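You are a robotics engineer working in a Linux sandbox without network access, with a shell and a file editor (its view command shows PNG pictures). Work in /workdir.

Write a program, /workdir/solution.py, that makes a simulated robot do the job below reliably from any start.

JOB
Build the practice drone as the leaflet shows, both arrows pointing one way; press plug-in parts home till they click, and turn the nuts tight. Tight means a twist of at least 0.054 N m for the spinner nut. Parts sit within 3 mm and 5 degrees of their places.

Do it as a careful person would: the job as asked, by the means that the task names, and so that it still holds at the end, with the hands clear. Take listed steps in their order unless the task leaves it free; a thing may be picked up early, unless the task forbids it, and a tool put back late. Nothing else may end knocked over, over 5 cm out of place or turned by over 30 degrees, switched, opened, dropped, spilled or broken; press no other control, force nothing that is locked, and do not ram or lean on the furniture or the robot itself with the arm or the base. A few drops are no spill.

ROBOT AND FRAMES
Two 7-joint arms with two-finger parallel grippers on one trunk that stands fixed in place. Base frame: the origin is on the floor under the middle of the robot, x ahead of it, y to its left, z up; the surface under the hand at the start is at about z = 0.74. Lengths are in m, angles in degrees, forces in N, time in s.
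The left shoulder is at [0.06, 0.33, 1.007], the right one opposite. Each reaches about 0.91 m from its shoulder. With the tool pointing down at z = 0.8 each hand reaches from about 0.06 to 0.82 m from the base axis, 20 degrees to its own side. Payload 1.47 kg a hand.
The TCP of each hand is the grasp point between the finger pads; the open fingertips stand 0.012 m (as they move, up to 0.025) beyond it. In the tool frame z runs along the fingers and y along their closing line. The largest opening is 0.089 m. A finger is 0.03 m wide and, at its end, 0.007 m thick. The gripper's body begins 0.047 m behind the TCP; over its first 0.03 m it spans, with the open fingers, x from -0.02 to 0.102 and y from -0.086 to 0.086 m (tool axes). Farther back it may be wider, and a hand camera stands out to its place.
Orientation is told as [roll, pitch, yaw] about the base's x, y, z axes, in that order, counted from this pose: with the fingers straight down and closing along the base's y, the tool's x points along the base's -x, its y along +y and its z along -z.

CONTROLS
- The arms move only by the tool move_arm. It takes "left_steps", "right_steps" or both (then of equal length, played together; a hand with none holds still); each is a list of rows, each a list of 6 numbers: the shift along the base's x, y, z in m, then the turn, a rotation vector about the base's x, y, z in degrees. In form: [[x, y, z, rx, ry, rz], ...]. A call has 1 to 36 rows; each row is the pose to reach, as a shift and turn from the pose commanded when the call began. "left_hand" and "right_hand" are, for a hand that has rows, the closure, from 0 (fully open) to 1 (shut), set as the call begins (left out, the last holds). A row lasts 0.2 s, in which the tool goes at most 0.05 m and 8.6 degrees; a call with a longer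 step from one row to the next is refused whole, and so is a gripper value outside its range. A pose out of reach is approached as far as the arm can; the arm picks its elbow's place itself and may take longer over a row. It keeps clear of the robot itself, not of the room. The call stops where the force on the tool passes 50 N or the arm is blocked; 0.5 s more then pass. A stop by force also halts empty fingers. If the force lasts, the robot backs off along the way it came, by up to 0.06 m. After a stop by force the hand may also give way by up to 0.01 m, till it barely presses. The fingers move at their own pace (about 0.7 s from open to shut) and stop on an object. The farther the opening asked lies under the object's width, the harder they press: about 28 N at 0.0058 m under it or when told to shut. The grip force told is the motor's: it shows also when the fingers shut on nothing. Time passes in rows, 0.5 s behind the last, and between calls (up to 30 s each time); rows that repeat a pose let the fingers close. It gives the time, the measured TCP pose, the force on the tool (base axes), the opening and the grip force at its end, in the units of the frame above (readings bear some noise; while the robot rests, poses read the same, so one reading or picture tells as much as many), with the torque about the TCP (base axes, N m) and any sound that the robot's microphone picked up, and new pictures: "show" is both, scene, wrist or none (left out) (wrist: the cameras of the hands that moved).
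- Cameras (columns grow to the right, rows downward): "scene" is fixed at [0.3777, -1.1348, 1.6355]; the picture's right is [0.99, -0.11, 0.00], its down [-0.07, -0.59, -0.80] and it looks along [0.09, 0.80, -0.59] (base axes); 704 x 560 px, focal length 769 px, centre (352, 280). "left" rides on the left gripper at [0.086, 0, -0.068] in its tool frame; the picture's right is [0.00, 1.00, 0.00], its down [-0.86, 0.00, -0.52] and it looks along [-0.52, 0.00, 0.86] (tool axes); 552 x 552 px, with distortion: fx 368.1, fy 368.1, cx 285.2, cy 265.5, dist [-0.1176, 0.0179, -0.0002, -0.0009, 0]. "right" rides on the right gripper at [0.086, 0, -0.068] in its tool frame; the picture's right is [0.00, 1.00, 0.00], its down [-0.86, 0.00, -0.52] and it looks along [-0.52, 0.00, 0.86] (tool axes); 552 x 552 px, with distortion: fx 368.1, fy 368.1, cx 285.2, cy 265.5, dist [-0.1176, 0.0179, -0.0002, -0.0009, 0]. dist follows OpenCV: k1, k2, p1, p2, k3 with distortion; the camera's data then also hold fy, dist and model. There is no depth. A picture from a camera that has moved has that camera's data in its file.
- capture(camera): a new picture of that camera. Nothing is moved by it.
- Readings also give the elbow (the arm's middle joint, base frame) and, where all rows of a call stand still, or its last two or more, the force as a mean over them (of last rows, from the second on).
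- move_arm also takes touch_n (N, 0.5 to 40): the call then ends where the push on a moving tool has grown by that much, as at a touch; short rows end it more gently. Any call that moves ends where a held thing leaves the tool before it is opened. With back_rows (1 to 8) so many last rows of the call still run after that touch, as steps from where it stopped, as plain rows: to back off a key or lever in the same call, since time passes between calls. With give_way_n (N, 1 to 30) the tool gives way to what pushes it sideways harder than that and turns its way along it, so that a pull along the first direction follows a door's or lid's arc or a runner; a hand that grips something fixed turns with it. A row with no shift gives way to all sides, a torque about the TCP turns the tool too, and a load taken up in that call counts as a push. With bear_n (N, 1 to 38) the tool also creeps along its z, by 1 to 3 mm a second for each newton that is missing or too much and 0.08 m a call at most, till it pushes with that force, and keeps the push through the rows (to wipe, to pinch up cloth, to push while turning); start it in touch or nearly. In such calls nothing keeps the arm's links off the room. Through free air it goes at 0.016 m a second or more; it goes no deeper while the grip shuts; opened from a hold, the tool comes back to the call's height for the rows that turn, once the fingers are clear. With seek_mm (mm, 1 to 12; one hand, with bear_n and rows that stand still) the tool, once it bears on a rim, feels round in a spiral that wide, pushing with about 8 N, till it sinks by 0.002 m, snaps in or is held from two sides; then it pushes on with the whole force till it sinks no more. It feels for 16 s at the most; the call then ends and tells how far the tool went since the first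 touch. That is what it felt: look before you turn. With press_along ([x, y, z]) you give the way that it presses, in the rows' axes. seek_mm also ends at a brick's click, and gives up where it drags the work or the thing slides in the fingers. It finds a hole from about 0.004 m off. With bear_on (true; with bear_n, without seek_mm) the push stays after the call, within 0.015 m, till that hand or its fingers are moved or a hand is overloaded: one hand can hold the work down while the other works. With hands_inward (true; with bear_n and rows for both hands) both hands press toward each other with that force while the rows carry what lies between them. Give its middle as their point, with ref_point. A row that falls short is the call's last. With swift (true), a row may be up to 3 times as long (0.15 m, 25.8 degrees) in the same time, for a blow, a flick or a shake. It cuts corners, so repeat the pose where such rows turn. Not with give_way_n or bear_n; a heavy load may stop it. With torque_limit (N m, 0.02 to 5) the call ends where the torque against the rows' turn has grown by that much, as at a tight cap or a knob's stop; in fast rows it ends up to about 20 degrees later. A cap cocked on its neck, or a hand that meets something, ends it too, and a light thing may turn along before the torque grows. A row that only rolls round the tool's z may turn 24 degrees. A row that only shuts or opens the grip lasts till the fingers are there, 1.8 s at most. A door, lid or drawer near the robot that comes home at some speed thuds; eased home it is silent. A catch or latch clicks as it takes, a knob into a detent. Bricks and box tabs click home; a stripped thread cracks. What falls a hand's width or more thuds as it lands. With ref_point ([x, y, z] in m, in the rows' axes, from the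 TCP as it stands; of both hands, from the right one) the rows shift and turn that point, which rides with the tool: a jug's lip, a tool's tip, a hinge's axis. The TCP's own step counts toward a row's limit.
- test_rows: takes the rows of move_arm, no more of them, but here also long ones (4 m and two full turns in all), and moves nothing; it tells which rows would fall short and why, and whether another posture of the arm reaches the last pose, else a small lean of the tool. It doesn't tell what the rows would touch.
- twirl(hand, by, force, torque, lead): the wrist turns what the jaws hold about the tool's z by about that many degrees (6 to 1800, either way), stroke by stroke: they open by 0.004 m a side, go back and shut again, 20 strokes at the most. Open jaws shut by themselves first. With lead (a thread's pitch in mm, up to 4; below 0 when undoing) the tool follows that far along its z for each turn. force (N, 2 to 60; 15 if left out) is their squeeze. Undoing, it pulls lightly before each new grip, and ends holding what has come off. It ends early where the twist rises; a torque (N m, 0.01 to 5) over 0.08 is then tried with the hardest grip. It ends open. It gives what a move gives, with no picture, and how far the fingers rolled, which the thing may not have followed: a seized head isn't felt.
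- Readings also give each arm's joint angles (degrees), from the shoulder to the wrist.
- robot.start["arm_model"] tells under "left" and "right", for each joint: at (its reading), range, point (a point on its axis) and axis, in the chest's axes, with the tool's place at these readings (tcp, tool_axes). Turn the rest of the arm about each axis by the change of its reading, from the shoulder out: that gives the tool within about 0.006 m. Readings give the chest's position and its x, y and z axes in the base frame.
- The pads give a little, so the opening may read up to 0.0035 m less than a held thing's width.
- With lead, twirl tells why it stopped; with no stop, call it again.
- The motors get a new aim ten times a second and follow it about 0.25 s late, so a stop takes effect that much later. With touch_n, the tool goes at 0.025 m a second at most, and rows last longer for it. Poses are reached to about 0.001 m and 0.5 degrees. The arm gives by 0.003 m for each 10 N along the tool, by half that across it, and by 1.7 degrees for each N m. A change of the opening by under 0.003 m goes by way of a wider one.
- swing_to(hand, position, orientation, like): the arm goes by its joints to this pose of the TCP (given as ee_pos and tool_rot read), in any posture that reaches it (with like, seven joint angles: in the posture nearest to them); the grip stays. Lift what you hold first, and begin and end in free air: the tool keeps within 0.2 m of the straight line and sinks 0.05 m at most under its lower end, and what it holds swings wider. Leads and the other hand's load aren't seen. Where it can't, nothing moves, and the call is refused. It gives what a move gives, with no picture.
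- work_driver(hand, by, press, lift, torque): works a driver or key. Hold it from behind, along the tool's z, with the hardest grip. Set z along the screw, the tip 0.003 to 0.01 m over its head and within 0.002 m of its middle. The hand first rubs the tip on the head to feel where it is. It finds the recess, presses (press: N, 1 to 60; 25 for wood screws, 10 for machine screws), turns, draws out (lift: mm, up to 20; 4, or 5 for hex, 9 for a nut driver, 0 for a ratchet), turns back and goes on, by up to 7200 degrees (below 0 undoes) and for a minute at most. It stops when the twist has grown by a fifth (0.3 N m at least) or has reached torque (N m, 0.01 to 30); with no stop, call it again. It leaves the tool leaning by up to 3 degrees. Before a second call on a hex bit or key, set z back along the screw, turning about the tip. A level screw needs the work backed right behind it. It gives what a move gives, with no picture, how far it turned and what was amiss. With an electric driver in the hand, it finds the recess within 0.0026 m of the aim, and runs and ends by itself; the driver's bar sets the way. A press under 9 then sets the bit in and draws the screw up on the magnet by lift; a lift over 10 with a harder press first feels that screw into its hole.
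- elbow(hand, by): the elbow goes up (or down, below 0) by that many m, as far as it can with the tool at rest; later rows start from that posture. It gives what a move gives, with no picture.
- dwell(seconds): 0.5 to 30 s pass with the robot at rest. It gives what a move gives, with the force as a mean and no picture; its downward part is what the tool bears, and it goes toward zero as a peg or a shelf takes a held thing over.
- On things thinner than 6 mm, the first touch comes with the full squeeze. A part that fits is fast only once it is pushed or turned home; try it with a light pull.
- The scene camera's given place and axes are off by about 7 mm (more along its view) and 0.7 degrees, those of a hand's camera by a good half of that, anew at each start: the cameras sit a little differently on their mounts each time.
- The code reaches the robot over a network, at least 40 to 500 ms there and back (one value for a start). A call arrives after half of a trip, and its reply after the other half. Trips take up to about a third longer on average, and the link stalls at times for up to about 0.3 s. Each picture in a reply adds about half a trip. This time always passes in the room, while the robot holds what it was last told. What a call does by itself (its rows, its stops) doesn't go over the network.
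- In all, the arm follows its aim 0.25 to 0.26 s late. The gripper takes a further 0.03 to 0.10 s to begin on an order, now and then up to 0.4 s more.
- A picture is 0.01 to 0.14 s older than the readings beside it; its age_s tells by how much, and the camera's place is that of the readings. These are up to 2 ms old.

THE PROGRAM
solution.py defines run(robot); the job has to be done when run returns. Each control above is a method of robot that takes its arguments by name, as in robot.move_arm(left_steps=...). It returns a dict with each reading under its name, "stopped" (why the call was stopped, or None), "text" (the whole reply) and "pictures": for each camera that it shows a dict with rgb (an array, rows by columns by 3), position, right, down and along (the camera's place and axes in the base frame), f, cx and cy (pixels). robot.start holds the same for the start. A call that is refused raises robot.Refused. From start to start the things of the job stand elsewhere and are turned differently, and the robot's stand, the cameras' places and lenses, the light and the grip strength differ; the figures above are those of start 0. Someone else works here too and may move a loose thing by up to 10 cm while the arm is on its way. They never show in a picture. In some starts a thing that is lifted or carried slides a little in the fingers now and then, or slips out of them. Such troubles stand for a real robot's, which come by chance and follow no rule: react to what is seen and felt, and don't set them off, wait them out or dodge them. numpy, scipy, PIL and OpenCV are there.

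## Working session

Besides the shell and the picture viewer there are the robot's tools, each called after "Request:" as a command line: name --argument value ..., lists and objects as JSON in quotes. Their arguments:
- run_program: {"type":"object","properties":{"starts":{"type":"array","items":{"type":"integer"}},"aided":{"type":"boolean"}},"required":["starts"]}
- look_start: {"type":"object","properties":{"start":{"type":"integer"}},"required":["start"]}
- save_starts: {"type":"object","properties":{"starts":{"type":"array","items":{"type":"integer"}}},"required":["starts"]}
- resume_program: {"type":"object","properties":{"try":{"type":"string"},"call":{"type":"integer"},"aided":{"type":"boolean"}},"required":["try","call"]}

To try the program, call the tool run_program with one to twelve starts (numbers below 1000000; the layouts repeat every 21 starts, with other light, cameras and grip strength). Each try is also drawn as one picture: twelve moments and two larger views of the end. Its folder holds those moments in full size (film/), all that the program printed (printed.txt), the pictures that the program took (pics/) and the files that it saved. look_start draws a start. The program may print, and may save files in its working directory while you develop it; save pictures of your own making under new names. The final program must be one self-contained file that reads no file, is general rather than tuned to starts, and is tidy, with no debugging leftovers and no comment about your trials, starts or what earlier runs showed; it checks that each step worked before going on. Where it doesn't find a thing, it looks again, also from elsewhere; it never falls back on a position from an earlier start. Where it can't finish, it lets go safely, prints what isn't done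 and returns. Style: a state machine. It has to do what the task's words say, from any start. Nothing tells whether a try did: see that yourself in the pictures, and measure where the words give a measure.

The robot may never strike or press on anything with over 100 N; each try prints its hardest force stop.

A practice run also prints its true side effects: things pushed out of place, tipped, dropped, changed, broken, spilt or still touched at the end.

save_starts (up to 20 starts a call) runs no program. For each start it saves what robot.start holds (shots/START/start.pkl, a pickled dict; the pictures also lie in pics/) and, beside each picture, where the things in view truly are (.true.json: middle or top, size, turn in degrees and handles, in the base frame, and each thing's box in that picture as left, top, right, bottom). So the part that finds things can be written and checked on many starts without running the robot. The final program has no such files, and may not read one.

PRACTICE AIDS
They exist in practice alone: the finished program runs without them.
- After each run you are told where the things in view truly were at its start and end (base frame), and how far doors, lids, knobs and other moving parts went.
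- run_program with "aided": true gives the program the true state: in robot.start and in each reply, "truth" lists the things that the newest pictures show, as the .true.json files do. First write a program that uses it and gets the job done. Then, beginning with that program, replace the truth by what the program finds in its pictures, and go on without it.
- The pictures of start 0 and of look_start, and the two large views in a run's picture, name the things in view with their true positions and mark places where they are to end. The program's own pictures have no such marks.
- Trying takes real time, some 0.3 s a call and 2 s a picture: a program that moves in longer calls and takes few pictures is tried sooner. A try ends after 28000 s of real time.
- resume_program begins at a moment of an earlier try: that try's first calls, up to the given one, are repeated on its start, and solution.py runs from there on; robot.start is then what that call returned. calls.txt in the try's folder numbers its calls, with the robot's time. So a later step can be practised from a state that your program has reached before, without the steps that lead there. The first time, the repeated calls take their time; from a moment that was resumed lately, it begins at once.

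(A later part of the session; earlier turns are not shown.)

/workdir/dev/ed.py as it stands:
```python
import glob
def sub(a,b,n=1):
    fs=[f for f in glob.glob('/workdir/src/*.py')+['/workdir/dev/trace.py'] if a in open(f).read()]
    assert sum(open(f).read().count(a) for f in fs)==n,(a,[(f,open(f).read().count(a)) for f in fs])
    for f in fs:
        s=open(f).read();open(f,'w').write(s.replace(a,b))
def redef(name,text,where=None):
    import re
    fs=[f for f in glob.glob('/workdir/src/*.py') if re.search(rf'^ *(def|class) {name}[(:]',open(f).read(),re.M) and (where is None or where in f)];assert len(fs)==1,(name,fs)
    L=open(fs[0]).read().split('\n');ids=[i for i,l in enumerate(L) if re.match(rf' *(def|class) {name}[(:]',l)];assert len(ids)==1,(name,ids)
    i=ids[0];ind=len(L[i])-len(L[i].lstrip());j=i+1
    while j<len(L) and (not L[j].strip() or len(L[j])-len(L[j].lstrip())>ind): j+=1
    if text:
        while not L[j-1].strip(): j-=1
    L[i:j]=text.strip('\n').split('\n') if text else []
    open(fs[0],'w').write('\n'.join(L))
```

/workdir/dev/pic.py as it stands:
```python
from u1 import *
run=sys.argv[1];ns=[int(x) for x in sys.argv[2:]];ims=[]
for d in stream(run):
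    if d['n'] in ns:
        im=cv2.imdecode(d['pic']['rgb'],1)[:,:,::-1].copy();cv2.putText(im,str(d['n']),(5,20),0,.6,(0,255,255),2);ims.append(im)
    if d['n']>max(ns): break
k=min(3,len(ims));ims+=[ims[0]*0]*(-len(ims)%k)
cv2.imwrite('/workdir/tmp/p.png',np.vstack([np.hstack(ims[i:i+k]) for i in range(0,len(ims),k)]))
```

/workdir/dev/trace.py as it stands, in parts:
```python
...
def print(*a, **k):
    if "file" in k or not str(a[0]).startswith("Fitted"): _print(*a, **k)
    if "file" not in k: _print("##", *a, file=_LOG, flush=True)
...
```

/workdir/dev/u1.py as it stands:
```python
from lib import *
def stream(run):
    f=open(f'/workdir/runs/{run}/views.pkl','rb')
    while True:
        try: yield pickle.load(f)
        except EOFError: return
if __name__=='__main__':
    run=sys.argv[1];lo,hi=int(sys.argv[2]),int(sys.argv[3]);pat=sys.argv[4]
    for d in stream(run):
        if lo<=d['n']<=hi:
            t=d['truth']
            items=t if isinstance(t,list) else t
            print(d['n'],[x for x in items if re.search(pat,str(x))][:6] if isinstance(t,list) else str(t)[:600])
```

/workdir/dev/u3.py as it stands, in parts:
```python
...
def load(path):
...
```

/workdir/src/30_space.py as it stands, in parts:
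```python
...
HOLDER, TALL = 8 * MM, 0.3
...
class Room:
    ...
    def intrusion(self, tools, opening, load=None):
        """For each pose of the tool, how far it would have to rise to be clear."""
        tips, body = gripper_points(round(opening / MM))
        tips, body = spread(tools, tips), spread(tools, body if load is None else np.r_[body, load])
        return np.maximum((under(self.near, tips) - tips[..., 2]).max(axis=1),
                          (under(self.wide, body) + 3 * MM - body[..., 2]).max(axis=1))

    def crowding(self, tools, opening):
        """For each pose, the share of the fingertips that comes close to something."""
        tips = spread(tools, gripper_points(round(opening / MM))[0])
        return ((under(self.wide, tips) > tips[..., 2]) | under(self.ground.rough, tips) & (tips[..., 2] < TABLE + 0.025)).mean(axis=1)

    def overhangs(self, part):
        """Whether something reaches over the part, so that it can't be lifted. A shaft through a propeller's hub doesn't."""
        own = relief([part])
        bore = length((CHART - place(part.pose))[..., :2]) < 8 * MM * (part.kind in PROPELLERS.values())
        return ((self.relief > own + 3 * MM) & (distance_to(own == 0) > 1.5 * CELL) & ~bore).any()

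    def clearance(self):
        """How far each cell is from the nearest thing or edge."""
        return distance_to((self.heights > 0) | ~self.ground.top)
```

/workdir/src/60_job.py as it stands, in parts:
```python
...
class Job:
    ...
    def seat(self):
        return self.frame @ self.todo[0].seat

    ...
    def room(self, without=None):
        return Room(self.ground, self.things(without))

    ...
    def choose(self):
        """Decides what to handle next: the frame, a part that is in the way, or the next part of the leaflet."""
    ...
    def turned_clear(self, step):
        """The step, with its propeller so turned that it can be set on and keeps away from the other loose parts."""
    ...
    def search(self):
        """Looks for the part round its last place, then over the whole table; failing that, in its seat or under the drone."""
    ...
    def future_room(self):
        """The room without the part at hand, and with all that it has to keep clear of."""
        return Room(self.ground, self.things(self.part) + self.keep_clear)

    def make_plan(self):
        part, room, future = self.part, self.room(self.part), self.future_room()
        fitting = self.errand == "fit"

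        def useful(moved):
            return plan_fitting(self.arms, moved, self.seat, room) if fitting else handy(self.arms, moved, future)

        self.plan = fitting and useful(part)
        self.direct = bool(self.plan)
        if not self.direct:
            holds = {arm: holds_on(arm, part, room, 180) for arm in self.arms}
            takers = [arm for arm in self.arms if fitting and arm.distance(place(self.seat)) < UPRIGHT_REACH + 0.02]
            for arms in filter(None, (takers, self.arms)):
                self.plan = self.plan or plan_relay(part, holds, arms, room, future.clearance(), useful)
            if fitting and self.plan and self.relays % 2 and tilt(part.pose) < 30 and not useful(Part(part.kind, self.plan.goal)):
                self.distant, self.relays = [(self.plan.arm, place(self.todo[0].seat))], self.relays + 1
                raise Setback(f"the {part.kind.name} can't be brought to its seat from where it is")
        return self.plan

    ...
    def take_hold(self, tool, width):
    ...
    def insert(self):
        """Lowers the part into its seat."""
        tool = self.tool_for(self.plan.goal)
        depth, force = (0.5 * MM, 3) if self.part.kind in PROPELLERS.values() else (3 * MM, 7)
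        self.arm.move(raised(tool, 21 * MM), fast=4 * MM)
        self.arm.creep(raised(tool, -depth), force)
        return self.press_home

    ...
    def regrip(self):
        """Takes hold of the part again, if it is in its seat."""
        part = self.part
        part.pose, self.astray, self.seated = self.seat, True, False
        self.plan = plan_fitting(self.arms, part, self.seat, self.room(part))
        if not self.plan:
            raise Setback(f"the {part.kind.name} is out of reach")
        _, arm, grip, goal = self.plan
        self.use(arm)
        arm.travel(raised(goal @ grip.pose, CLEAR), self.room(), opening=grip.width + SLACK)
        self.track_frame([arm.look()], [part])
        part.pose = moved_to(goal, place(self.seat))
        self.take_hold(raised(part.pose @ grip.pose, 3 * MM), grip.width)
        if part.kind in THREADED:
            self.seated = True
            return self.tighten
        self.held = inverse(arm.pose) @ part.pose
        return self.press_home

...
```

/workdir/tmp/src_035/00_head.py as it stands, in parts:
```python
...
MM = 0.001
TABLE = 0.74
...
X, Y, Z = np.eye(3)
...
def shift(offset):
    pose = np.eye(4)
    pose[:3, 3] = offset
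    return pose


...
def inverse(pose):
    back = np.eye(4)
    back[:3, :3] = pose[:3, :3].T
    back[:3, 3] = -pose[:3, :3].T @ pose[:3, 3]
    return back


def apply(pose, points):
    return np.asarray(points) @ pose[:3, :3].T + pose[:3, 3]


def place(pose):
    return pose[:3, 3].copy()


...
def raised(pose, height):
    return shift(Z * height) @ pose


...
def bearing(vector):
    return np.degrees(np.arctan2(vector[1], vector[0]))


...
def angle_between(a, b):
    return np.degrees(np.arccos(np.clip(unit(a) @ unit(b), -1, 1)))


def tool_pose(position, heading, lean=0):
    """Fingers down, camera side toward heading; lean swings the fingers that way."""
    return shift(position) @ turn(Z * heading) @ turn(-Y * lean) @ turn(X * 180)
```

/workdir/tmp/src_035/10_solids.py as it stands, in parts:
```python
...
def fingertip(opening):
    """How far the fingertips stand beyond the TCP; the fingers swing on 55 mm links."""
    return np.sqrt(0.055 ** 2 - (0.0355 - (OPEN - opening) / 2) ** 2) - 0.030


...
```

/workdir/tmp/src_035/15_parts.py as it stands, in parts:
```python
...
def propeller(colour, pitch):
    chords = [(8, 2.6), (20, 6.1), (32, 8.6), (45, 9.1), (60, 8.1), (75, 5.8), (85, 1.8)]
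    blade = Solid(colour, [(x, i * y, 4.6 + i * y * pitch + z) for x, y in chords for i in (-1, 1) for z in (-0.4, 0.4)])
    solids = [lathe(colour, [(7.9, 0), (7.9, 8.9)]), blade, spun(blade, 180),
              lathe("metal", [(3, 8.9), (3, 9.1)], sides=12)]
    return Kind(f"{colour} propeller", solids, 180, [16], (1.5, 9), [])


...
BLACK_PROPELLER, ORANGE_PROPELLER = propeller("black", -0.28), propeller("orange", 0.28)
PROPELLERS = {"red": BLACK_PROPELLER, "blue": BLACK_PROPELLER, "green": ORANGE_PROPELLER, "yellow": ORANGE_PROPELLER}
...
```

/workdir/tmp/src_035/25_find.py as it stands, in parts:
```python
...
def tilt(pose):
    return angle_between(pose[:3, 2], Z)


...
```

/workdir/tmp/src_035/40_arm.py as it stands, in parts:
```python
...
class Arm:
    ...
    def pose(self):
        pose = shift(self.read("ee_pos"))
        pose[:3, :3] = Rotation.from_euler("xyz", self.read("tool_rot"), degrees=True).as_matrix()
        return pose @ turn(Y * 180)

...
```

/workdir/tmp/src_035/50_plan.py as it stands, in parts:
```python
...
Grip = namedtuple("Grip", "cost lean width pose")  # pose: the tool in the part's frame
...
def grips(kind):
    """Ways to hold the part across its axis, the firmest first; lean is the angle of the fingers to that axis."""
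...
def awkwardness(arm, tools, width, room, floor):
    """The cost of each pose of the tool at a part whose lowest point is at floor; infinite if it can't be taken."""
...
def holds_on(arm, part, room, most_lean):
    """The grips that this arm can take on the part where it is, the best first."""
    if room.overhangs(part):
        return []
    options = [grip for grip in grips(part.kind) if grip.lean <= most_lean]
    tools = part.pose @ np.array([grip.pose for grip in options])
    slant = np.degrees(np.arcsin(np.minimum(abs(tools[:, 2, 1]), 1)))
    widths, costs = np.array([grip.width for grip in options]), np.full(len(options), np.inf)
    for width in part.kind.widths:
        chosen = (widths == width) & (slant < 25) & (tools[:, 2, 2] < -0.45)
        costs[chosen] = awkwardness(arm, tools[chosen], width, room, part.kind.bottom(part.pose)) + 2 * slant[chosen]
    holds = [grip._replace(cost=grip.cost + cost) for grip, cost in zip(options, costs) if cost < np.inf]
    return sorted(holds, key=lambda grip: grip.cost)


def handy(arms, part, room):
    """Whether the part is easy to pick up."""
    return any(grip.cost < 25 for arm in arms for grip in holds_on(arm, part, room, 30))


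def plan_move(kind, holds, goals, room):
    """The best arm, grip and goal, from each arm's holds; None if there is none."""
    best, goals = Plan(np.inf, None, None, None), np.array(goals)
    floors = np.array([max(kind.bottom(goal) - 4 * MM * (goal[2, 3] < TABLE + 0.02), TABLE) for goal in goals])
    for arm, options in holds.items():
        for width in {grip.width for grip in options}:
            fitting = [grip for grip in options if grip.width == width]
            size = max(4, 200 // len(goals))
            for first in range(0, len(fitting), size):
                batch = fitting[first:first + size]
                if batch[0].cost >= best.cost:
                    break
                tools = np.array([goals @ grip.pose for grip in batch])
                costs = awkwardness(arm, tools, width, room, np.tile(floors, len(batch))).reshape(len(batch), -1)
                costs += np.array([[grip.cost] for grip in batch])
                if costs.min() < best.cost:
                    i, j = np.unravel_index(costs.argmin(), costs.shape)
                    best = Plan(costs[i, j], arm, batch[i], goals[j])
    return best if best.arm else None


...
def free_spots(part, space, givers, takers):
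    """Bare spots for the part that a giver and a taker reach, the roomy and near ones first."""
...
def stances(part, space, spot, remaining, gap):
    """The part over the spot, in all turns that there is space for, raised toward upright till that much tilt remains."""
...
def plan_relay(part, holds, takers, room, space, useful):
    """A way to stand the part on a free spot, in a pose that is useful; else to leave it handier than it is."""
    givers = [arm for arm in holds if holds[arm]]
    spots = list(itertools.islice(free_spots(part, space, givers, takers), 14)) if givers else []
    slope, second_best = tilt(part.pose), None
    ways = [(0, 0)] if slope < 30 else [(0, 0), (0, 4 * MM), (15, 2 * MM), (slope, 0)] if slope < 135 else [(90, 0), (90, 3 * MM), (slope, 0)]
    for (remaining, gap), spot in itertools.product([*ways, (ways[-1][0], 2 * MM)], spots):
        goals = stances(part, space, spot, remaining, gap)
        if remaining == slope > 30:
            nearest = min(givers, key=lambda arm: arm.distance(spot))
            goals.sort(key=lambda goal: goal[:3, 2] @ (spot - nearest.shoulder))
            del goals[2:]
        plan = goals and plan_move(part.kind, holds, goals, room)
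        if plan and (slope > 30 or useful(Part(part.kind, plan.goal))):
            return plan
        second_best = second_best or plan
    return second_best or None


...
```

Request:
run_program --starts '[21,30,26,38]' --aided true

```text
start 21: the program ran to its end; ended at 3568 s after 1264 calls; force stops 0; side effects: none; picture: runs/038_start21/film.png
truly, at the start (base frame, m): practice drone frame middle [0.551, 0.032, 0.761], turned 179.0 degrees; black propeller middle [0.612, 0.5, 0.761], turned 15.0 degrees; orange propeller middle [0.639, 0.395, 0.761], turned 15.0 degrees; black propeller middle [0.626, 0.448, 0.761], turned 15.0 degrees; orange propeller middle [0.653, 0.343, 0.761], turned 15.0 degrees; red motor middle [0.35, 0.47, 0.763], turned -163.0 degrees; green motor middle [0.46, 0.542, 0.763], turned -59.0 degrees; blue motor middle [0.602, 0.261, 0.763], turned -10.0 degrees; yellow motor middle [0.399, 0.606, 0.763], turned -96.0 degrees; spinner nut middle [0.392, -0.101, 0.751], turned 153.0 degrees; spinner nut middle [0.401, 0.048, 0.751], turned -93.0 degrees; spinner nut middle [0.365, -0.371, 0.751], turned -77.0 degrees; spinner nut middle [0.475, -0.283, 0.759], turned 132.0 degrees; flight controller middle [0.409, -0.439, 0.749], turned -69.0 degrees; white canopy middle [0.736, -0.418, 0.753], turned -136.0 degrees; flight battery middle [0.604, -0.191, 0.752], turned 95.0 degrees
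truly, at the end (base frame, m): practice drone frame middle [0.541, 0.032, 0.761], turned 180.0 degrees; black propeller middle [0.435, 0.138, 0.805], turned 39.0 degrees; orange propeller middle [0.647, 0.138, 0.805], turned 64.0 degrees; black propeller middle [0.647, -0.074, 0.805], turned 27.0 degrees; orange propeller middle [0.435, -0.074, 0.805], turned -47.0 degrees; red motor middle [0.647, -0.074, 0.794], turned 179.0 degrees; green motor middle [0.435, -0.074, 0.794], turned -120.0 degrees; blue motor middle [0.435, 0.138, 0.794], turned 0.0 degrees; yellow motor middle [0.647, 0.138, 0.794], turned -64.0 degrees; spinner nut middle [0.435, 0.138, 0.821], turned 179.0 degrees; spinner nut middle [0.647, 0.138, 0.821], turned 58.0 degrees; spinner nut middle [0.435, -0.074, 0.821], turned -19.0 degrees; spinner nut middle [0.647, -0.074, 0.821], turned 113.0 degrees; white canopy middle [0.541, -0.015, 0.783], turned 0.0 degrees; flight battery middle [0.541, 0.062, 0.782], turned 179.0 degrees; antenna mast middle [0.541, 0.118, 0.802], turned -79.0 degrees
contro canopy was moved TUG red motor []: ok
TUG green motor []: ok
D blue motor: arm ok
arm part D spinner nut: ok
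one arm D rotor yellow: someth moved ok
The drone is built.
done 14/16 sim 3568.4 real 3047

start 30: the program ran to its end; ended at 3483 s after 1187 calls; force stops 0; side effects: none; picture: runs/038_start30/film.png
truly, at the start (base frame, m): practice drone frame middle [0.66, 0.1, 0.761], turned -90.0 degrees; black propeller middle [0.712, 0.487, 0.761], turned -10.0 degrees; orange propeller middle [0.692, 0.381, 0.761], turned -10.0 degrees; black propeller middle [0.702, 0.434, 0.761], turned -10.0 degrees; orange propeller middle [0.682, 0.328, 0.761], turned -10.0 degrees; red motor middle [0.495, 0.217, 0.771], turned 174.0 degrees; green motor middle [0.607, 0.615, 0.763], turned 173.0 degrees; blue motor middle [0.539, 0.552, 0.763], turned 86.0 degrees; yellow motor middle [0.598, 0.261, 0.763], turned 67.0 degrees; spinner nut middle [0.746, -0.075, 0.751], turned 84.0 degrees; spinner nut middle [0.665, -0.384, 0.751], turned -159.0 degrees; spinner nut middle [0.694, -0.19, 0.751], turned 87.0 degrees; spinner nut middle [0.594, -0.076, 0.751], turned 112.0 degrees; flight controller middle [0.813, -0.188, 0.749], turned -19.0 degrees; white canopy middle [0.769, -0.271, 0.753], turned 9.0 degrees; flight battery middle [0.737, -0.37, 0.752], turned -33.0 degrees
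truly, at the end (base frame, m): practice drone frame middle [0.569, -0.037, 0.761], turned -89.0 degrees; black propeller middle [0.674, 0.07, 0.805], turned -47.0 degrees; orange propeller middle [0.462, 0.068, 0.805], turned 46.0 degrees; black propeller middle [0.464, -0.144, 0.805], turned -45.0 degrees; orange propeller middle [0.731, -0.091, 0.759], turned -25.0 degrees; red motor middle [0.674, 0.07, 0.794], turned -148.0 degrees; green motor middle [0.726, -0.101, 0.757], turned 114.0 degrees; blue motor middle [0.464, -0.144, 0.794], turned 28.0 degrees; yellow motor middle [0.462, 0.068, 0.794], turned 34.0 degrees; spinner nut middle [0.464, -0.144, 0.821], turned -74.0 degrees; spinner nut middle [0.738, -0.077, 0.762], turned 166.0 degrees; spinner nut middle [0.462, 0.068, 0.821], turned 141.0 degrees; spinner nut middle [0.674, 0.07, 0.821], turned 113.0 degrees; white canopy middle [0.616, -0.037, 0.783], turned 91.0 degrees; flight battery middle [0.539, -0.038, 0.782], turned -90.0 degrees; antenna mast middle [0.483, -0.038, 0.802], turned -116.0 degrees
contro TUG yellow motor []: ok
arm arm part part part arm D spinner nut: nut ok
D rotor green: FAIL 1142
The drone is built.
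done 14/16 sim 3483.1 real 2797

start 26: the program ran to its end; ended at 4065 s after 1571 calls; force stops 0; side effects: none; picture: runs/038_start26/film.png
truly, at the start (base frame, m): practice drone frame middle [0.6, 0.149, 0.761], turned -171.0 degrees; black propeller middle [0.627, 0.497, 0.761], turned 2.0 degrees; orange propeller middle [0.631, 0.389, 0.761], turned 2.0 degrees; black propeller middle [0.629, 0.443, 0.761], turned 2.0 degrees; orange propeller middle [0.633, 0.336, 0.761], turned 2.0 degrees; red motor middle [0.532, 0.569, 0.763], turned -11.0 degrees; green motor middle [0.545, 0.631, 0.763], turned -123.0 degrees; blue motor middle [0.413, 0.176, 0.763], turned -8.0 degrees; yellow motor middle [0.508, 0.446, 0.763], turned 180.0 degrees; spinner nut middle [0.652, -0.286, 0.751], turned 110.0 degrees; spinner nut middle [0.416, -0.019, 0.751], turned -16.0 degrees; spinner nut middle [0.423, -0.36, 0.751], turned -21.0 degrees; spinner nut middle [0.478, -0.193, 0.759], turned 163.0 degrees; flight controller middle [0.393, 0.055, 0.749], turned -103.0 degrees; white canopy middle [0.659, -0.121, 0.753], turned 135.0 degrees; flight battery middle [0.603, -0.352, 0.752], turned -123.0 degrees
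truly, at the end (base frame, m): practice drone frame middle [0.535, 0.082, 0.761], turned -140.0 degrees; black propeller middle [0.386, 0.095, 0.805], turned 84.0 degrees; orange propeller middle [0.52, -0.067, 0.805], turned -6.0 degrees; black propeller middle [0.684, 0.067, 0.805], turned -97.0 degrees; orange propeller middle [0.52, -0.038, 0.774], turned -3.0 degrees; red motor middle [0.684, 0.068, 0.794], turned -20.0 degrees; green motor middle [0.52, -0.068, 0.794], turned -141.0 degrees; blue motor middle [0.385, 0.096, 0.794], turned 40.0 degrees; spinner nut middle [0.652, -0.286, 0.751], turned 110.0 degrees; spinner nut middle [0.547, -0.103, 0.751], turned -16.0 degrees; spinner nut middle [0.423, -0.36, 0.751], turned -21.0 degrees; spinner nut middle [0.478, -0.193, 0.759], turned 163.0 degrees; white canopy middle [0.564, 0.045, 0.783], turned -140.0 degrees; flight battery middle [0.515, 0.105, 0.782], turned -140.0 degrees; antenna mast middle [0.48, 0.148, 0.802], turned -24.0 degrees; small parts holder middle [0.426, -0.193, 0.75], turned -86.0 degrees
contro D battery: batter ok
D blue motor: sight sight was sight sight sight moved TUG blue motor []: ok
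mast D black propeller: ok
D orange propeller: propel moved propel propel propel ok
propel propel propel propel propel propel propel propel propel propel propel propel FAIL 1571
done 11/16 sim 4064.3 real 3135

start 38: the program ran to its end; ended at 4783 s after 1836 calls; force stops 0; side effects: none; picture: runs/038_start38/film.png
truly, at the start (base frame, m): practice drone frame middle [0.647, -0.017, 0.761], turned 176.0 degrees; black propeller middle [0.616, 0.344, 0.761], turned 12.0 degrees; orange propeller middle [0.639, 0.239, 0.761], turned 12.0 degrees; black propeller middle [0.628, 0.291, 0.761], turned 12.0 degrees; orange propeller middle [0.65, 0.186, 0.761], turned 12.0 degrees; red motor middle [0.431, 0.428, 0.763], turned 61.0 degrees; green motor middle [0.613, 0.437, 0.763], turned 36.0 degrees; blue motor middle [0.472, 0.272, 0.772], turned -145.0 degrees; yellow motor middle [0.478, -0.007, 0.763], turned 154.0 degrees; spinner nut middle [0.557, -0.342, 0.759], turned -59.0 degrees; spinner nut middle [0.479, -0.13, 0.751], turned 18.0 degrees; spinner nut middle [0.456, -0.17, 0.751], turned -59.0 degrees; spinner nut middle [0.509, -0.569, 0.751], turned 141.0 degrees; flight controller middle [0.603, -0.387, 0.749], turned 138.0 degrees; white canopy middle [0.748, -0.487, 0.753], turned 94.0 degrees; flight battery middle [0.741, -0.374, 0.752], turned 146.0 degrees
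truly, at the end (base frame, m): practice drone frame middle [0.528, -0.105, 0.761], turned 176.0 degrees; black propeller middle [0.626, -0.219, 0.805], turned 86.0 degrees; orange propeller middle [0.64, 0.246, 0.764], turned 3.0 degrees; black propeller middle [0.43, 0.008, 0.805], turned -139.0 degrees; orange propeller middle [0.416, -0.204, 0.805], turned -48.0 degrees; red motor middle [0.627, -0.219, 0.794], turned 176.0 degrees; green motor middle [0.415, -0.204, 0.794], turned -6.0 degrees; yellow motor middle [0.642, -0.007, 0.794], turned -64.0 degrees; spinner nut middle [0.557, -0.342, 0.759], turned -59.0 degrees; spinner nut middle [0.665, -0.289, 0.751], turned -12.0 degrees; spinner nut middle [0.492, -0.504, 0.751], turned -118.0 degrees; spinner nut middle [0.509, -0.569, 0.751], turned 141.0 degrees; white canopy middle [0.525, -0.152, 0.783], turned 176.0 degrees; flight battery middle [0.53, -0.075, 0.782], turned 175.0 degrees; propeller holder middle [0.633, 0.265, 0.751], turned -78.0 degrees; motor holder middle [0.455, 0.228, 0.748], turned -90.0 degrees
one moved contro canopy was batter one arm D yellow motor: ok
mast D black propeller: was was was arm ok
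propel moved arm part part propel someth someth someth someth someth someth someth propel propel propel propel FAIL 1836
done 11/16 sim 4783.1 real 3632
```

```bash
cd /workdir && f=runs/038_start26/trace.txt; n=$(grep -n "Fitted: black propeller on the blue" $f | head -1 | cut -d: -f1); sed -n "$n,\$p" $f | grep -vE "genexpr|^  [0-9]|fit/|TRUTH|^recover|^choose|^inspect|\[\]$|^make_room" | cut -c1-150 | head -70
```

```text
## Fitted: black propeller on the blue arm
     plan fit direct=True left cost 19 lean 0 w16 from [632.3 335.4  16. ] y1.8 t0.0 to [401.   34.1  60.5] y-46.8 t0.0 0.1s
     find orange propeller: ['0.88 [632.5 336.5  16. ] y1.7 t0.0']
     plan fit direct=True left cost 19 lean 0 w16 from [632.5 336.5  16. ] y1.7 t0.0 to [401.   34.1  60.5] y-46.8 t0.0 0.1s
grasp [orange propeller] real 1941
carry [orange propeller] real 1952
## DROP orange propeller on the green arm [411.1  48.1 141.8] y-44.7 t0.2
## D orange propeller
## Trying again: dropped
search [orange propeller] real 1974
     find orange propeller: ['0.71 [420.2  57.1  29.8] y136.4 t0.5']
     plan fit direct=False None 0.1s
     find orange propeller: ['0.77 [420.6  57.1  30.1] y136.4 t0.7']
     plan fit direct=False None 0.1s
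## Trying again: there is no way to move the orange propeller
slide_frame [] real 2004
     plan fit direct=True right cost 12 lean 0 w16 from [420.6  57.1  30.1] y136.4 t0.7 to [459.   99.9  60.5] y123.3 t0.0 0.1s
     find orange propeller: ['0.67 [481.9 119.1  30. ] y126.6 t0.6']
     find orange propeller: ['0.80 [482.  119.1  30. ] y126.6 t0.0']
     find orange propeller: ['0.68 [481.9 119.1  30. ] y126.6 t0.6']
## Trying again: the orange propeller has moved
     plan fit direct=False None 0.1s
     find orange propeller: ['0.72 [482.2 118.9  29.8] y126.6 t0.4']
     plan fit direct=False None 0.1s
## Trying again: there is no way to move the orange propeller
slide_frame [] real 2099
     plan aside direct=False None 0.1s
     find orange propeller: ['0.74 [481.5 106.   30. ] y126.5 t0.9']
     plan aside direct=False None 0.0s
## Trying again: there is no way to move the orange propeller
slide_frame [] real 2158
     plan aside direct=False None 0.1s
     find orange propeller: ['0.74 [479.3  92.2  29.8] y126.4 t0.8']
     plan aside direct=False None 0.0s
## Trying again: there is no way to move the orange propeller
slide_frame [] real 2215
     plan fit direct=True left cost 19 lean 0 w16 from [630.6 389.4  16. ] y1.8 t0.0 to [456.1  55.6  60.5] y-47.4 t0.0 0.1s
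     find orange propeller: ['0.88 [630.8 390.3  16. ] y1.7 t0.0']
     plan fit direct=True left cost 18 lean 0 w16 from [630.8 390.3  16. ] y1.7 t0.0 to [456.1  55.6  60.5] y-47.4 t0.0 0.1s
grasp [orange propeller] real 2261
carry [orange propeller] real 2276
line_up [orange propeller] real 2285
insert [orange propeller] real 2287
press_home [orange propeller] real 2291
check [orange propeller] real 2294
## Fitted: orange propeller on the green arm
     plan fit direct=False None 0.1s
     find orange propeller: ['0.77 [476.1  77.9  30. ] y135.7 t0.8']
     plan fit direct=False None 0.1s
## Trying again: there is no way to move the orange propeller
slide_frame [] real 2320
     plan fit direct=True left cost 10 lean 0 w16 from [476.1  77.9  30. ] y135.7 t0.8 to [643.9 259.   60.5] y141.0 t0.0 0.1s
     find orange propeller: ['0.77 [471.3  51.   29.7] y144.1 t0.2']
     plan fit direct=False None 0.1s
## Trying again: there is no way to move the orange propeller
slide_frame [] real 2377
     plan fit direct=True left cost 11 lean 0 w16 from [471.3  51.   29.7] y144.1 t0.2 to [608.3 258.1  60.5] y150.5 t0.0 0.1s
     find orange propeller: ['0.81 [472.7  23.7  30.2] y153.6 t0.3']
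     plan fit direct=False None 0.1s
## Trying again: there is no way to move the orange propeller
slide_frame [] real 2433
     plan fit direct=True left cost 17 lean 0 w16 from [472.7  23.7  30.2] y153.6 t0.3 to [572.4 254.   60.5] y159.7 t0.0 0.1s
     find orange propeller: ['0.85 [475.2   1.5  29.6] y162.5 t0.4']
     plan fit direct=False None 0.1s
## Trying again: there is no way to move the orange propeller
slide_frame [] real 2492
     plan fit direct=False None 0.1s
     find orange propeller: ['0.79 [491.8 -18.9  30.6] y171.0 t0.7']
     plan fit direct=False None 0.1s
## Trying again: there is no way to move the orange propeller
```

```bash
cd /workdir && f=runs/038_start38/trace.txt; n=$(grep -n "Fitted: black propeller on the blue" $f | head -1 | cut -d: -f1); sed -n "$n,\$p" $f | grep -vE "genexpr|^  [0-9]|fit/|TRUTH|^recover|^choose|^inspect|\[\]$|^make_room|find spinner" | cut -c1-150 | head -60; grep -B8 -m1 "did not close" runs/038_start30/trace.txt | cut -c1-170
```

```text
## Fitted: black propeller on the blue arm
     plan aside direct=False right cost 4 lean 0 w16 from [ 428. -260.    0.] y-90.0 t0.0 to [ 492. -504.    0.] y-180.0 t0.0 1.4s
     plan aside direct=False right cost 4 lean 0 w16 from [ 427.8 -259.6    0. ] y-0.1 t0.0 to [ 492. -504.    0.] y29.9 t0.0 1.2s
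grasp [spinner nut] real 2290
carry [spinner nut] real 2306
set_down [spinner nut] real 2320
     plan fit direct=True left cost 24 lean 0 w16 from [649.7 184.5  17.3] y12.5 t2.0 to [ 413.7 -204.2   60.5] y-49.2 t0.0 0.1s
     find orange propeller: ['0.86 [649.3 185.7  16. ] y142.4 t0.0']
     plan fit direct=True left cost 19 lean 0 w16 from [649.3 185.7  16. ] y142.4 t0.0 to [ 413.7 -204.2   60.5] y130.8 t0.0 0.1s
grasp [orange propeller] real 2343
carry [orange propeller] real 2355
line_up [orange propeller] real 2365
insert [orange propeller] real 2366
press_home [orange propeller] real 2370
## Trying again: FORCED denial of orange propeller on the green arm
search [orange propeller] real 2385
     find orange propeller: ['0.61 [ 412.3 -223.6   38. ] y130.1 t0.0', '0.56 [ 405.1 -199.6   38. ] y130.9 t0.0']
     find orange propeller: ['0.82 [ 414.6 -205.1   62. ] y130.6 t0.0']
regrip [orange propeller] real 2400
## Trying again: the fingers did not close on the part
search [orange propeller] real 2422
     find orange propeller: ['0.59 [ 413.9 -183.2   38. ] y130.7 t0.0']
     find orange propeller: ['0.73 [ 414.1 -203.9   59.9] y130.5 t2.2']
regrip [orange propeller] real 2433
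## Trying again: the fingers did not close on the part
search [orange propeller] real 2457
     find orange propeller: ['0.57 [ 417.7 -226.    38. ] y129.9 t0.0']
     find orange propeller: ['0.83 [ 414.4 -208.9   54. ] y130.7 t0.0']
     plan fit direct=False None 0.1s
     find orange propeller: ['0.74 [ 414.7 -203.6   59.6] y130.8 t1.3']
     plan fit direct=True left cost 30 lean 0 w16 from [ 414.7 -203.6   59.6] y130.8 t1.3 to [ 414.1 -203.6   60.5] y130.8 t0.0 0.1s
grasp [orange propeller] real 2488
carry [orange propeller] real 2510
line_up [orange propeller] real 2513
insert [orange propeller] real 2515
press_home [orange propeller] real 2518
check [orange propeller] real 2527
## Fitted: orange propeller on the green arm
     plan fit direct=True left cost 21 lean 0 w16 from [638.5 238.9  16. ] y12.0 t0.0 to [641.6  -7.3  60.5] y-49.1 t0.0 0.1s
     find orange propeller: ['0.79 [638.2 243.8  23.7] y2.5 t32.9']
     plan fit direct=False None 0.0s
## Trying again: there is no way to move the orange propeller
     plan fit direct=False None 0.0s
     find orange propeller: ['0.82 [638.3 244.6  19.3] y2.3 t30.5']
     plan fit direct=False left cost 69 lean 0 w16 from [638.3 244.6  19.3] y2.3 t30.5 to [520. 492.   0.] y6.2 t0.0 0.3s
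grasp [orange propeller] real 2573
## Trying again: the fingers met something
     find orange propeller: ['0.75 [638.3 244.3  20.7] y2.4 t30.1']
     plan fit direct=False left cost 77 lean 0 w16 from [638.3 244.3  20.7] y2.4 t30.1 to [520. 492.   0.] y6.1 t0.0 0.4s
     find orange propeller: ['0.82 [638.3 244.8  19.3] y2.4 t30.2']
     plan fit direct=False left cost 81 lean 0 w16 from [638.3 244.8  19.3] y2.4 t30.2 to [520. 492.   0.] y6.1 t0.0 0.4s
grasp [orange propeller] real 2684
## Trying again: the fingers met something
     find orange propeller: ['0.76 [638.6 244.4  20.1] y2.4 t29.8']
     plan fit direct=True left cost 88 lean 25 w16 from [638.6 244.4  20.1] y2.4 t29.8 to [641.5  -7.5  60.5] y-4.0 t0.0 0.1s
     find orange propeller: ['0.80 [638.  244.8  18.6] y2.4 t30.3']
     plan fit direct=False left cost 93 lean 0 w16 from [638.  244.8  18.6] y2.4 t30.3 to [520. 492.   0.] y6.1 t0.0 0.4s
grasp [orange propeller] real 2803
## Trying again: the fingers met something
     find orange propeller: ['0.77 [638.3 244.4  20.3] y2.5 t29.7']
     find black propeller: ['0.65 [463.7 -80.   60.6] y134.9 t0.2']
regrip [black propeller] real 1009
  504 1279.4 r move_16 {'hand': 0.68} [465.  -81.1 138.9] y-45.1 t0.3 F[-0.3  0.4  0.9] w28.3 J=[ 48 123 -11  50  85]   
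  505 1280.3 r move_1 {'show': 'wrist'} [464.9 -80.8 139.2] y-45.0 t0.4 F[ 0.1 -0.4 -0.5] w28.3 J=[ 48 123 -11  50  85]   
     fit/track_frame 0.94 n314 d[ 0.2 -0.1  0. ][ 0.  0. -0.]
  506 1281.4 r move_1  [464.7 -81.  139.2] y-45.0 t0.5 F[-0.2 -0.4  0.9] w28.3 J=[ 48 124 -10  49  84]   
  507 1285.3 r move_16 {'touch_n': 5} [464.6 -81.5  92.2] y-45.0 t0.4 F[ 0.2 -0.5  0.3] w28.3 J=[ 47 126 -19  43  90]   
  508 1287.2 r move_4 {'hand': 1.0} [465.  -81.1  94.8] y-45.0 t0.6 F[-1.7 -1.2  5.2] w4.3 J=[ 47 126 -18  43  90]   
## Trying again: the fingers did not close on the part
```

```bash
cd /workdir && grep -n -A28 "^def fingertip" src/10_solids.py; cat > dev/p6.py <<'E'
import re,glob,collections,numpy as np
C=collections.Counter();Z=collections.defaultdict(list)
for f in sorted(glob.glob('/workdir/runs/0[23]*/trace.txt')):
    if f[14:17]<'027': continue
    st=kind='';z0=None;prev=None
    for l in open(f):
        m=re.match(r'(\w+) \[(.*)\]',l)
        if m: st,kind=m[1],m[2]
        m=re.search(r'plan .* lean (\d+) .* from \[([^\]]*)\]',l)
        if m: z0=float(m[2].split()[2]);lean=int(m[1])
        m=re.match(r"  \d+ [\d.]+ (\w) move_(\d+) (\{.*?\})? ?\[([^\]]*)\] .* w([\d.]+)",l)
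        if m:
            z=float(m[4].split()[2])
            if st=='grasp' and 'prop' in kind and "'hand': 1.0" in (m[3] or '') and lean==0: Z[m[1],round(z0/8)*8].append((round(prev-z0,1),float(m[5])))
            prev=z
for k,v in Z.items():
    v=np.array(v);print(k,len(v),np.percentile(v[:,0],[0,10,50,75,90,100]),'w',np.percentile(v[:,1],[0,5,50]),v[v[:,0]>31.6].tolist()[:10])
E
python dev/p6.py; cat > dev/p7.py <<'E'
from u3 import *
job=load('/workdir/runs/036_start93/state_0347.pkz');job.choose();p=job.part;room=job.room(p)
print([(round(g.cost),g.lean,(place(g.pose)/MM).round(1).tolist()) for g in holds_on(job.arms[0],p,room,30)[:8]]);print(place(job.make_plan().grip.pose),HOLDER)
g=grips(p.kind)[0];print(place(g.pose),[room.intrusion(t@g.pose,w) for t in (p.pose,job.seat) for w in (.016,.028)],room.crowding(p.pose@g.pose,.028),room.crowding(job.seat@g.pose,.028))
E
cd dev; python p7.py
```

```text
63:def fingertip(opening):
64-    """How far the fingertips stand beyond the TCP; the fingers swing on 55 mm links."""
65-    return np.sqrt(0.055 ** 2 - (0.0355 - (OPEN - opening) / 2) ** 2) - 0.030
66-
67-
68-@functools.lru_cache(maxsize=None)
69-def fingers(millimetres, margin=0):
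70-    """Both fingers and their links at that opening, in the tool frame."""
71-    inner, tip = millimetres / 2, fingertip(millimetres * MM) / MM
72-    sections = [[(15, inner, inner + 7, tip), (15, inner, inner + 8, tip - 18)],
73-                [(15, inner, inner + 14, tip - 18), (15, inner, inner + 18, tip - 38)],
74-                [(18, inner + 2, inner + 19, tip - 38), (18, inner + 2, inner + 42, tip - 58)],
75-                [(18, inner + 2, inner + 42, tip - 50), (18, 12, 48, -80)]]
76-    return [Solid("gripper", [(i * (x + margin), side * y, z + margin) for x, near, far, z in section
77-                              for y in (near - margin, far + margin) for i in (-1, 1)])
78-            for section in sections for side in (-1, 1)]
79-
80-
81-HAND = [block("gripper", [(30, 50, -60), (30, 50, -78)], (10, 0)),
82-        block("gripper", [(42, 60, -78), (42, 60, -130)]),
83-        block("gripper", [(13, 30, -80), (13, 30, -125)], (-54, 0)),
84-        block("gripper", [(22, 26, -47), (30, 26, -105)], (82, 0)),
85-        lathe("gripper", [(55, -130), (55, -330)], sides=8)]
86-
87-
88-@functools.lru_cache(maxsize=None)
89-def gripper_points(millimetres):
90-    """Points all over the two fingertips, and over the rest of the gripper."""
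91-    def scatter(solids, count):
('l', 16) 137 [26.1 27.2 27.9 28.5 29.  31.5] w [ 0.  15.8 16. ] []
('l', 0) 21 [25.9 25.9 27.1 28.1 30.8 32.4] w [ 0.  15.6 16. ] [[32.4, 0.0]]
('r', 0) 2 [28.3  28.36 28.6  28.75 28.84 28.9 ] w [16.    16.005 16.05 ] []
('l', 56) 1 [27.8 27.8 27.8 27.8 27.8 27.8] w [15.9 15.9 15.9] []
[(20, 0, [6.0, -0.0, 26.5]), (21, 0, [-0.0, -0.0, 28.4]), (21, 0, [-0.0, -0.0, 26.5]), (21, 0, [6.0, -0.0, 28.4]), (22, 0, [10.0, -0.0, 26.5]), (22, 0, [-6.0, -0.0, 26.5]), (22, 0, [10.0, -0.0, 28.4]), (22, 0, [-6.0, -0.0, 28.4])]
[-0.         -0.          0.02836764] 0.008
[0.         0.         0.02649264] [array([-0.00899259]), array([-0.00919259]), array([0.00040736]), array([-0.00119258])] [0.42605634] [0.]
```

```bash
cd /workdir/dev && cat > /tmp/e.py <<'E'
import sys;sys.path.insert(0,'/workdir/dev')
from ed import *
sub('solids, 180, [16], (1.5, 9), [])','solids, 180, [16], (1.5, 7.5), [])')
sub('''        self.take_hold(raised(part.pose @ grip.pose, 3 * MM), grip.width)
''','''        proud = 0 if part.kind in PROPELLERS.values() else 3 * MM
        self.take_hold(raised(part.pose @ grip.pose, proud), grip.width)
''')
sub('''def handy(arms, part, room):''','''def blade_holds(arm, part, room):
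    """Grips across the blades, if the part is a propeller. They are only good for moving it to a better place."""
    if part.kind not in PROPELLERS.values() or room.overhangs(part):
        return []
    points, width, holds = part.kind.points, part.kind.widths[0], []
    for out, half in itertools.product((-60, -45, 45, 60), (0, 180)):
        chord = apply(part.pose, points[abs(points[:, 0] - out * MM) < MM])
        tips = np.r_[chord[:, :2].mean(axis=0), max(chord[:, 2].min() - 5 * MM, TABLE + MM)]
        tool = tool_pose(tips, bearing(part.pose[:3, 0]) + half) @ shift(-Z * fingertip(width))
        steepness = abs(90 - angle_between(chord[-1] - chord[1], Z))
        cost = 0.5 * abs(out) + steepness + awkwardness(arm, tool, width, room, TABLE)[0]
        holds.append(Grip(cost, 0, width, inverse(part.pose) @ tool))
    return [grip for grip in holds if grip.cost < np.inf]


def handy(arms, part, room):''')
sub('''            holds = {arm: holds_on(arm, part, room, 180) for arm in self.arms}
''','''            holds = {arm: holds_on(arm, part, room, 180) + blade_holds(arm, part, room) for arm in self.arms}
''')
sub('''            fitting = [grip for grip in options if grip.width == width]
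''','''            fitting = sorted((grip for grip in options if grip.width == width), key=lambda grip: grip.cost)
''')
sub('''    holds = [grip._replace(cost=grip.cost + cost) for grip, cost in zip(options, costs) if cost < np.inf]
    return sorted(holds, key=lambda grip: grip.cost)
''','''    return [grip._replace(cost=grip.cost + cost) for grip, cost in zip(options, costs) if cost < np.inf]
''')
sub('''"""The grips that this arm can take on the part where it is, the best first."""''','''"""The grips that this arm can take on the part where it is."""''')
sub('''itertools.product([*ways, (ways[-1][0], 2 * MM)], spots)''','''itertools.product([*ways, (ways[-1][0], 2 * MM), (ways[-1][0], 6 * MM)], spots)''')
E
python /tmp/e.py; grep -n -A14 "^class Solid" ../src/10_solids.py; grep -n -A22 "^def as_sunk" ../src/*.py; cat > p8.py <<'E'
from u3 import *
for run,lo in ('038_start26',900),('038_start38',1150):
  for f in sorted(glob.glob(f'/workdir/runs/{run}/state_*')):
    if int(f[-8:-4])<lo: continue
    job=load(f)
    for p in job.loose:
        if p.kind is ORANGE_PROPELLER and (tilt(p.pose)>10 or p.pose[2,3]>TABLE+.025) and job.todo[0].kind is p.kind:
            job.choose();job.part,job.errand=p,'fit';job.todo[0]=job.turned_clear(job.todo[0]);t=time.time();r=job.make_plan()
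            print(f[-22:],(place(p.pose)*1e3).round(),round(tilt(p.pose)),job.direct,r and (r.arm.hand,round(r.cost),(place(r.grip.pose)*1e3).round(),(place(r.goal)*1e3).round()),f'{time.time()-t:.1f}')
E
python p8.py | head -40
```

```text
3:class Solid:
4-    """A convex piece of one colour, from its corners in millimetres."""
5-
6-    def __init__(self, colour, corners):
7-        hull = ConvexHull(np.array(corners, float))
8-        planes = np.unique(hull.equations.round(5), axis=0)
9-        self.colour = colour
10-        self.points = hull.points[hull.vertices] * MM
11-        self.normals, self.offsets = planes[:, :3], planes[:, 3] * MM
12-        self.middle = self.points.mean(axis=0)
13-        self.radius = length(self.points - self.middle).max()
14-
15-    def crossing(self, starts, ends):
16-        """The shares of each line at which it enters and leaves the solid."""
17-        height = starts @ self.normals.T + self.offsets
../src/25_find.py:172:def as_sunk(view, solids, pose):
../src/25_find.py-173-    """The pose of a held part: as it was, unless the picture clearly shows it lower."""
../src/25_find.py-174-    stay, *trials = (fit([view], solids, raised(pose, -depth * MM), UPRIGHT[2:3] / 8, reaches=(3, 2)) for depth in range(0, 13, 2))
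../src/25_find.py-175-    best = max(trials, key=lambda trial: trial.score)
../src/25_find.py-176-    return best.pose if best.score > max(stay.score + 0.15, 0.4) and best.pose[2, 3] < pose[2, 3] - 1.5 * MM else pose
../src/25_find.py-177-
../src/25_find.py-178-
../src/25_find.py-179-def find_frame(views):
../src/25_find.py-180-    """The frame's rough pose: where sockets of all four colours lie in their square."""
../src/25_find.py-181-    cell = 3 * MM
../src/25_find.py-182-    xs, ys = np.arange(0.2, 1.1, cell), np.arange(-0.8, 0.8, cell)
../src/25_find.py-183-    grid = np.stack(np.meshgrid(xs, ys, [TABLE + 34 * MM]), axis=-1)[:, :, 0]
../src/25_find.py-184-    seen, shares = np.zeros(grid.shape[:2], np.float32), dict.fromkeys(SOCKETS, 0)
../src/25_find.py-185-    for view in views:
../src/25_find.py-186-        pixels = view.project(grid)
../src/25_find.py-187-        visible = view.holds(pixels) & (sample(view.clear, pixels) > 0)
../src/25_find.py-188-        seen += visible
../src/25_find.py-189-        for colour in SOCKETS:
../src/25_find.py-190-            shares[colour] = shares[colour] + visible * sample(view.mask(colour), pixels)
../src/25_find.py-191-    for colour in SOCKETS:
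../src/25_find.py-192-        share = shares[colour] / (seen + 0.5)
../src/25_find.py-193-        shares[colour] = np.maximum(cv2.GaussianBlur(share, (0, 0), 3) - cv2.GaussianBlur(share, (0, 0), 12), 0) ** 0.5
../src/25_find.py-194-    best, pose = 1.9, None
start26/state_0998.pkz [420.  57. 770.] 1 False None 0.8
start26/state_1013.pkz [421.  57. 770.] 1 False None 0.8
start26/state_1032.pkz [421.  57. 770.] 1 True ('left', 9, array([-0., -0., 28.]), array([459., 100., 800.])) 0.1
start26/state_1051.pkz [482. 119. 770.] 0 False ('right', 48, array([-60.,  -0.,  22.]), array([ 712., -156.,  746.])) 0.6
start26/state_1067.pkz [482. 119. 770.] 0 False None 0.8
start26/state_1086.pkz [482. 119. 770.] 0 False None 0.8
start26/state_1101.pkz [482. 106. 770.] 1 False None 0.8
start26/state_1119.pkz [482. 106. 770.] 1 False None 0.8
start26/state_1136.pkz [479.  92. 770.] 1 False None 0.8
start26/state_1156.pkz [479.  92. 770.] 1 False None 0.7
start26/state_1181.pkz [479.  92. 770.] 1 False None 0.1
start26/state_1197.pkz [476.  78. 770.] 1 False None 0.1
start26/state_1216.pkz [476.  78. 770.] 1 True ('left', 10, array([-0., -0., 28.]), array([644., 259., 800.])) 0.1
start26/state_1232.pkz [471.  51. 770.] 0 False None 0.1
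start26/state_1253.pkz [471.  51. 770.] 0 True ('left', 11, array([ 6., -0., 28.]), array([608., 258., 800.])) 0.1
start26/state_1270.pkz [473.  24. 770.] 0 False None 0.1
start26/state_1289.pkz [473.  24. 770.] 0 False None 0.6
start26/state_1304.pkz [475.   1. 770.] 0 False None 0.1
start26/state_1320.pkz [475.   1. 770.] 0 False None 0.6
start26/state_1335.pkz [492. -19. 771.] 1 False None 0.1
start26/state_1351.pkz [492. -19. 771.] 1 False None 0.6
start26/state_1366.pkz [510. -35. 770.] 0 False None 0.1
start26/state_1382.pkz [510. -35. 770.] 0 False None 0.1
start26/state_1397.pkz [520. -37. 771.] 2 False None 0.1
start26/state_1413.pkz [520. -37. 771.] 2 False None 0.1
start26/state_1428.pkz [507. -36. 770.] 1 False None 0.1
start26/state_1444.pkz [507. -36. 770.] 1 False None 0.1
start26/state_1459.pkz [522. -37. 771.] 2 False None 0.1
start26/state_1475.pkz [522. -37. 771.] 2 False None 0.1
start26/state_1489.pkz [506. -37. 770.] 0 False None 0.1
start26/state_1505.pkz [506. -37. 770.] 0 False None 0.1
start26/state_1520.pkz [521. -37. 770.] 0 False None 0.1
start26/state_1536.pkz [521. -37. 770.] 0 False None 0.1
start26/state_1550.pkz [507. -37. 770.] 0 False None 0.1
start26/state_1566.pkz [507. -37. 770.] 0 False None 0.1
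start38/state_1268.pkz [ 414. -209.  794.] 0 False ('right', 47, array([60., -0., 22.]), array([ 712., -424.,  746.])) 0.5
start38/state_1310.pkz [638. 244. 764.] 33 False ('left', 67, array([-49.,  -6.,  16.]), array([521., 492., 750.])) 0.3
start38/state_1374.pkz [638. 244. 761.] 30 False ('left', 67, array([ 0.,  0., 26.]), array([520., 492., 740.])) 0.4
start38/state_1438.pkz [639. 244. 760.] 30 True ('left', 71, array([ 0.,  0., 28.]), array([642.,  -8., 800.])) 0.1
start38/state_1502.pkz [638. 244. 760.] 30 True ('left', 71, array([ 0.,  0., 28.]), array([641.,  -7., 800.])) 0.1
```

```bash
cd /workdir/dev && python - <<'E'
from ed import *
sub('''abs(90 - angle_between(chord[-1] - chord[1], Z))''','''90 - angle_between(np.ptp(chord, axis=0), Z)''')
E
cat > p9.py <<'E'
from u3 import *
for f in '038_start26/state_0998','038_start26/state_1067','038_start26/state_1197','038_start38/state_1374','038_start38/state_1438':
    job=load(f'/workdir/runs/{f}.pkz')
    for p in job.loose:
        if p.kind is ORANGE_PROPELLER and (tilt(p.pose)>10 or p.pose[2,3]>TABLE+.025):
            job.choose();job.part,job.errand=p,'fit';room=job.room(p)
            print(f,p.pose[2,:3].round(2),room.overhangs(p),[[(round(g.cost),(place(g.pose)*1e3).round().tolist()) for g in blade_holds(a,p,room)] for a in job.arms],[round(min([g.cost for g in holds_on(a,p,room,180)],default=0)) for a in job.arms])
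            sp=job.future_room().clearance()
            for a in job.arms:
                spots=list(itertools.islice(free_spots(p,sp,[a],job.arms),14));print([(s[:2].round(2).tolist(),len(stances(p,sp,s,0,.006))) for s in spots][:8])
E
python p9.py | cut -c1-420; python pic.py 038_start26 $(grep -A40 "DROP orange" ../runs/038_start26/trace.txt | grep wrist | awk '{print $1}' | sed -n '3,4p' | tr '\n' ' '); cp ../tmp/p.png ../tmp/p1.png;  python pic.py 038_start38 $(grep -B12 -m1 "t30.5'" ../runs/038_start38/trace.txt | grep wrist | awk '{print $1}' | tail -2 | tr '\n' ' '); python -c "
import cv2,numpy as np
cv2.imwrite('/workdir/tmp/p.png',np.vstack([cv2.imread('/workdir/tmp/p1.png')[60:460],cv2.imread('/workdir/tmp/p.png')[60:460]]))"
```

```text
038_start26/state_0998 [ 0.   -0.01  1.  ] False [[(49, [-60.0, -0.0, 22.0]), (41, [-45.0, -0.0, 22.0]), (40, [45.0, -0.0, 22.0]), (48, [60.0, -0.0, 22.0])], [(51, [-60.0, -0.0, 22.0]), (50, [-60.0, -0.0, 22.0]), (43, [-45.0, -0.0, 22.0]), (43, [-45.0, -0.0, 22.0]), (42, [45.0, -0.0, 22.0]), (42, [45.0, -0.0, 22.0]), (49, [60.0, -0.0, 22.0]), (50, [60.0, -0.0, 22.0])]] [0, 0]
[([0.54, 0.65], 12), ([0.6, 0.66], 12), ([0.47, 0.67], 12), ([0.59, -0.2], 12), ([0.66, 0.64], 12), ([0.64, -0.15], 10), ([0.42, 0.63], 4), ([0.53, 0.59], 10)]
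[([0.55, -0.42], 12), ([0.71, -0.16], 12), ([0.61, -0.43], 12), ([0.51, -0.47], 12), ([0.67, -0.43], 12), ([0.65, -0.17], 12), ([0.73, -0.41], 12), ([0.59, -0.2], 12)]
038_start26/state_1067 [-0. -0.  1.] False [[(62, [-60.0, -0.0, 22.0]), (49, [-60.0, -0.0, 22.0]), (54, [-45.0, -0.0, 22.0]), (41, [-45.0, -0.0, 22.0]), (52, [45.0, -0.0, 22.0]), (41, [45.0, -0.0, 22.0]), (60, [60.0, -0.0, 22.0]), (49, [60.0, -0.0, 22.0])], [(50, [-60.0, -0.0, 22.0]), (50, [-60.0, -0.0, 22.0]), (42, [-45.0, -0.0, 22.0]), (43, [-45.0, -0.0, 22.0]), (42, [45.0, -0.0, 22.0]), (42, [45.0, -0.0, 22.0]), (
[([0.54, 0.65], 12), ([0.6, 0.66], 12), ([0.47, 0.67], 12), ([0.65, -0.13], 12), ([0.66, 0.64], 12), ([0.59, -0.2], 10), ([0.53, 0.59], 8), ([0.42, 0.63], 4)]
[([0.71, -0.16], 12), ([0.55, -0.42], 12), ([0.61, -0.43], 12), ([0.67, -0.43], 12), ([0.51, -0.47], 12), ([0.65, -0.17], 12), ([0.73, -0.41], 12), ([0.59, -0.2], 10)]
038_start26/state_1197 [-0.01 -0.01  1.  ] False [[], []] [0, 0]
[([0.54, 0.65], 12), ([0.6, 0.66], 12), ([0.47, 0.67], 12), ([0.65, -0.14], 12), ([0.59, -0.2], 12), ([0.66, 0.64], 12), ([0.53, 0.59], 10), ([0.42, 0.63], 4)]
[([0.55, -0.42], 12), ([0.71, -0.16], 12), ([0.61, -0.43], 12), ([0.51, -0.47], 12), ([0.67, -0.43], 12), ([0.65, -0.17], 12), ([0.73, -0.41], 12), ([0.59, -0.2], 12)]
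038_start38/state_1374 [-0.28 -0.42  0.87] False [[(71, [-64.0, -6.0, 17.0]), (63, [-49.0, -6.0, 16.0])], []] [67, 115]
[([0.52, 0.49], 12), ([0.58, 0.51], 12), ([0.65, 0.51], 12), ([0.71, 0.49], 12), ([0.49, 0.44], 12), ([0.49, 0.54], 12), ([0.73, 0.43], 12), ([0.56, 0.45], 8)]
[([0.71, -0.42], 12), ([0.7, -0.48], 12), ([0.67, -0.54], 12), ([0.65, -0.59], 12), ([0.55, 0.13], 0), ([0.55, 0.19], 2), ([0.73, -0.37], 10), ([0.54, 0.25], 2)]
038_start38/state_1438 [-0.27 -0.41  0.87] False [[(70, [-64.0, -6.0, 17.0]), (63, [-49.0, -6.0, 16.0])], []] [68, 115]
[([0.52, 0.49], 12), ([0.58, 0.51], 12), ([0.65, 0.51], 12), ([0.71, 0.49], 12), ([0.49, 0.44], 12), ([0.49, 0.54], 12), ([0.73, 0.43], 12), ([0.56, 0.45], 8)]
[([0.71, -0.42], 12), ([0.7, -0.48], 12), ([0.67, -0.54], 12), ([0.65, -0.59], 12), ([0.55, 0.13], 0), ([0.55, 0.19], 2), ([0.73, -0.37], 10), ([0.54, 0.25], 2)]
```

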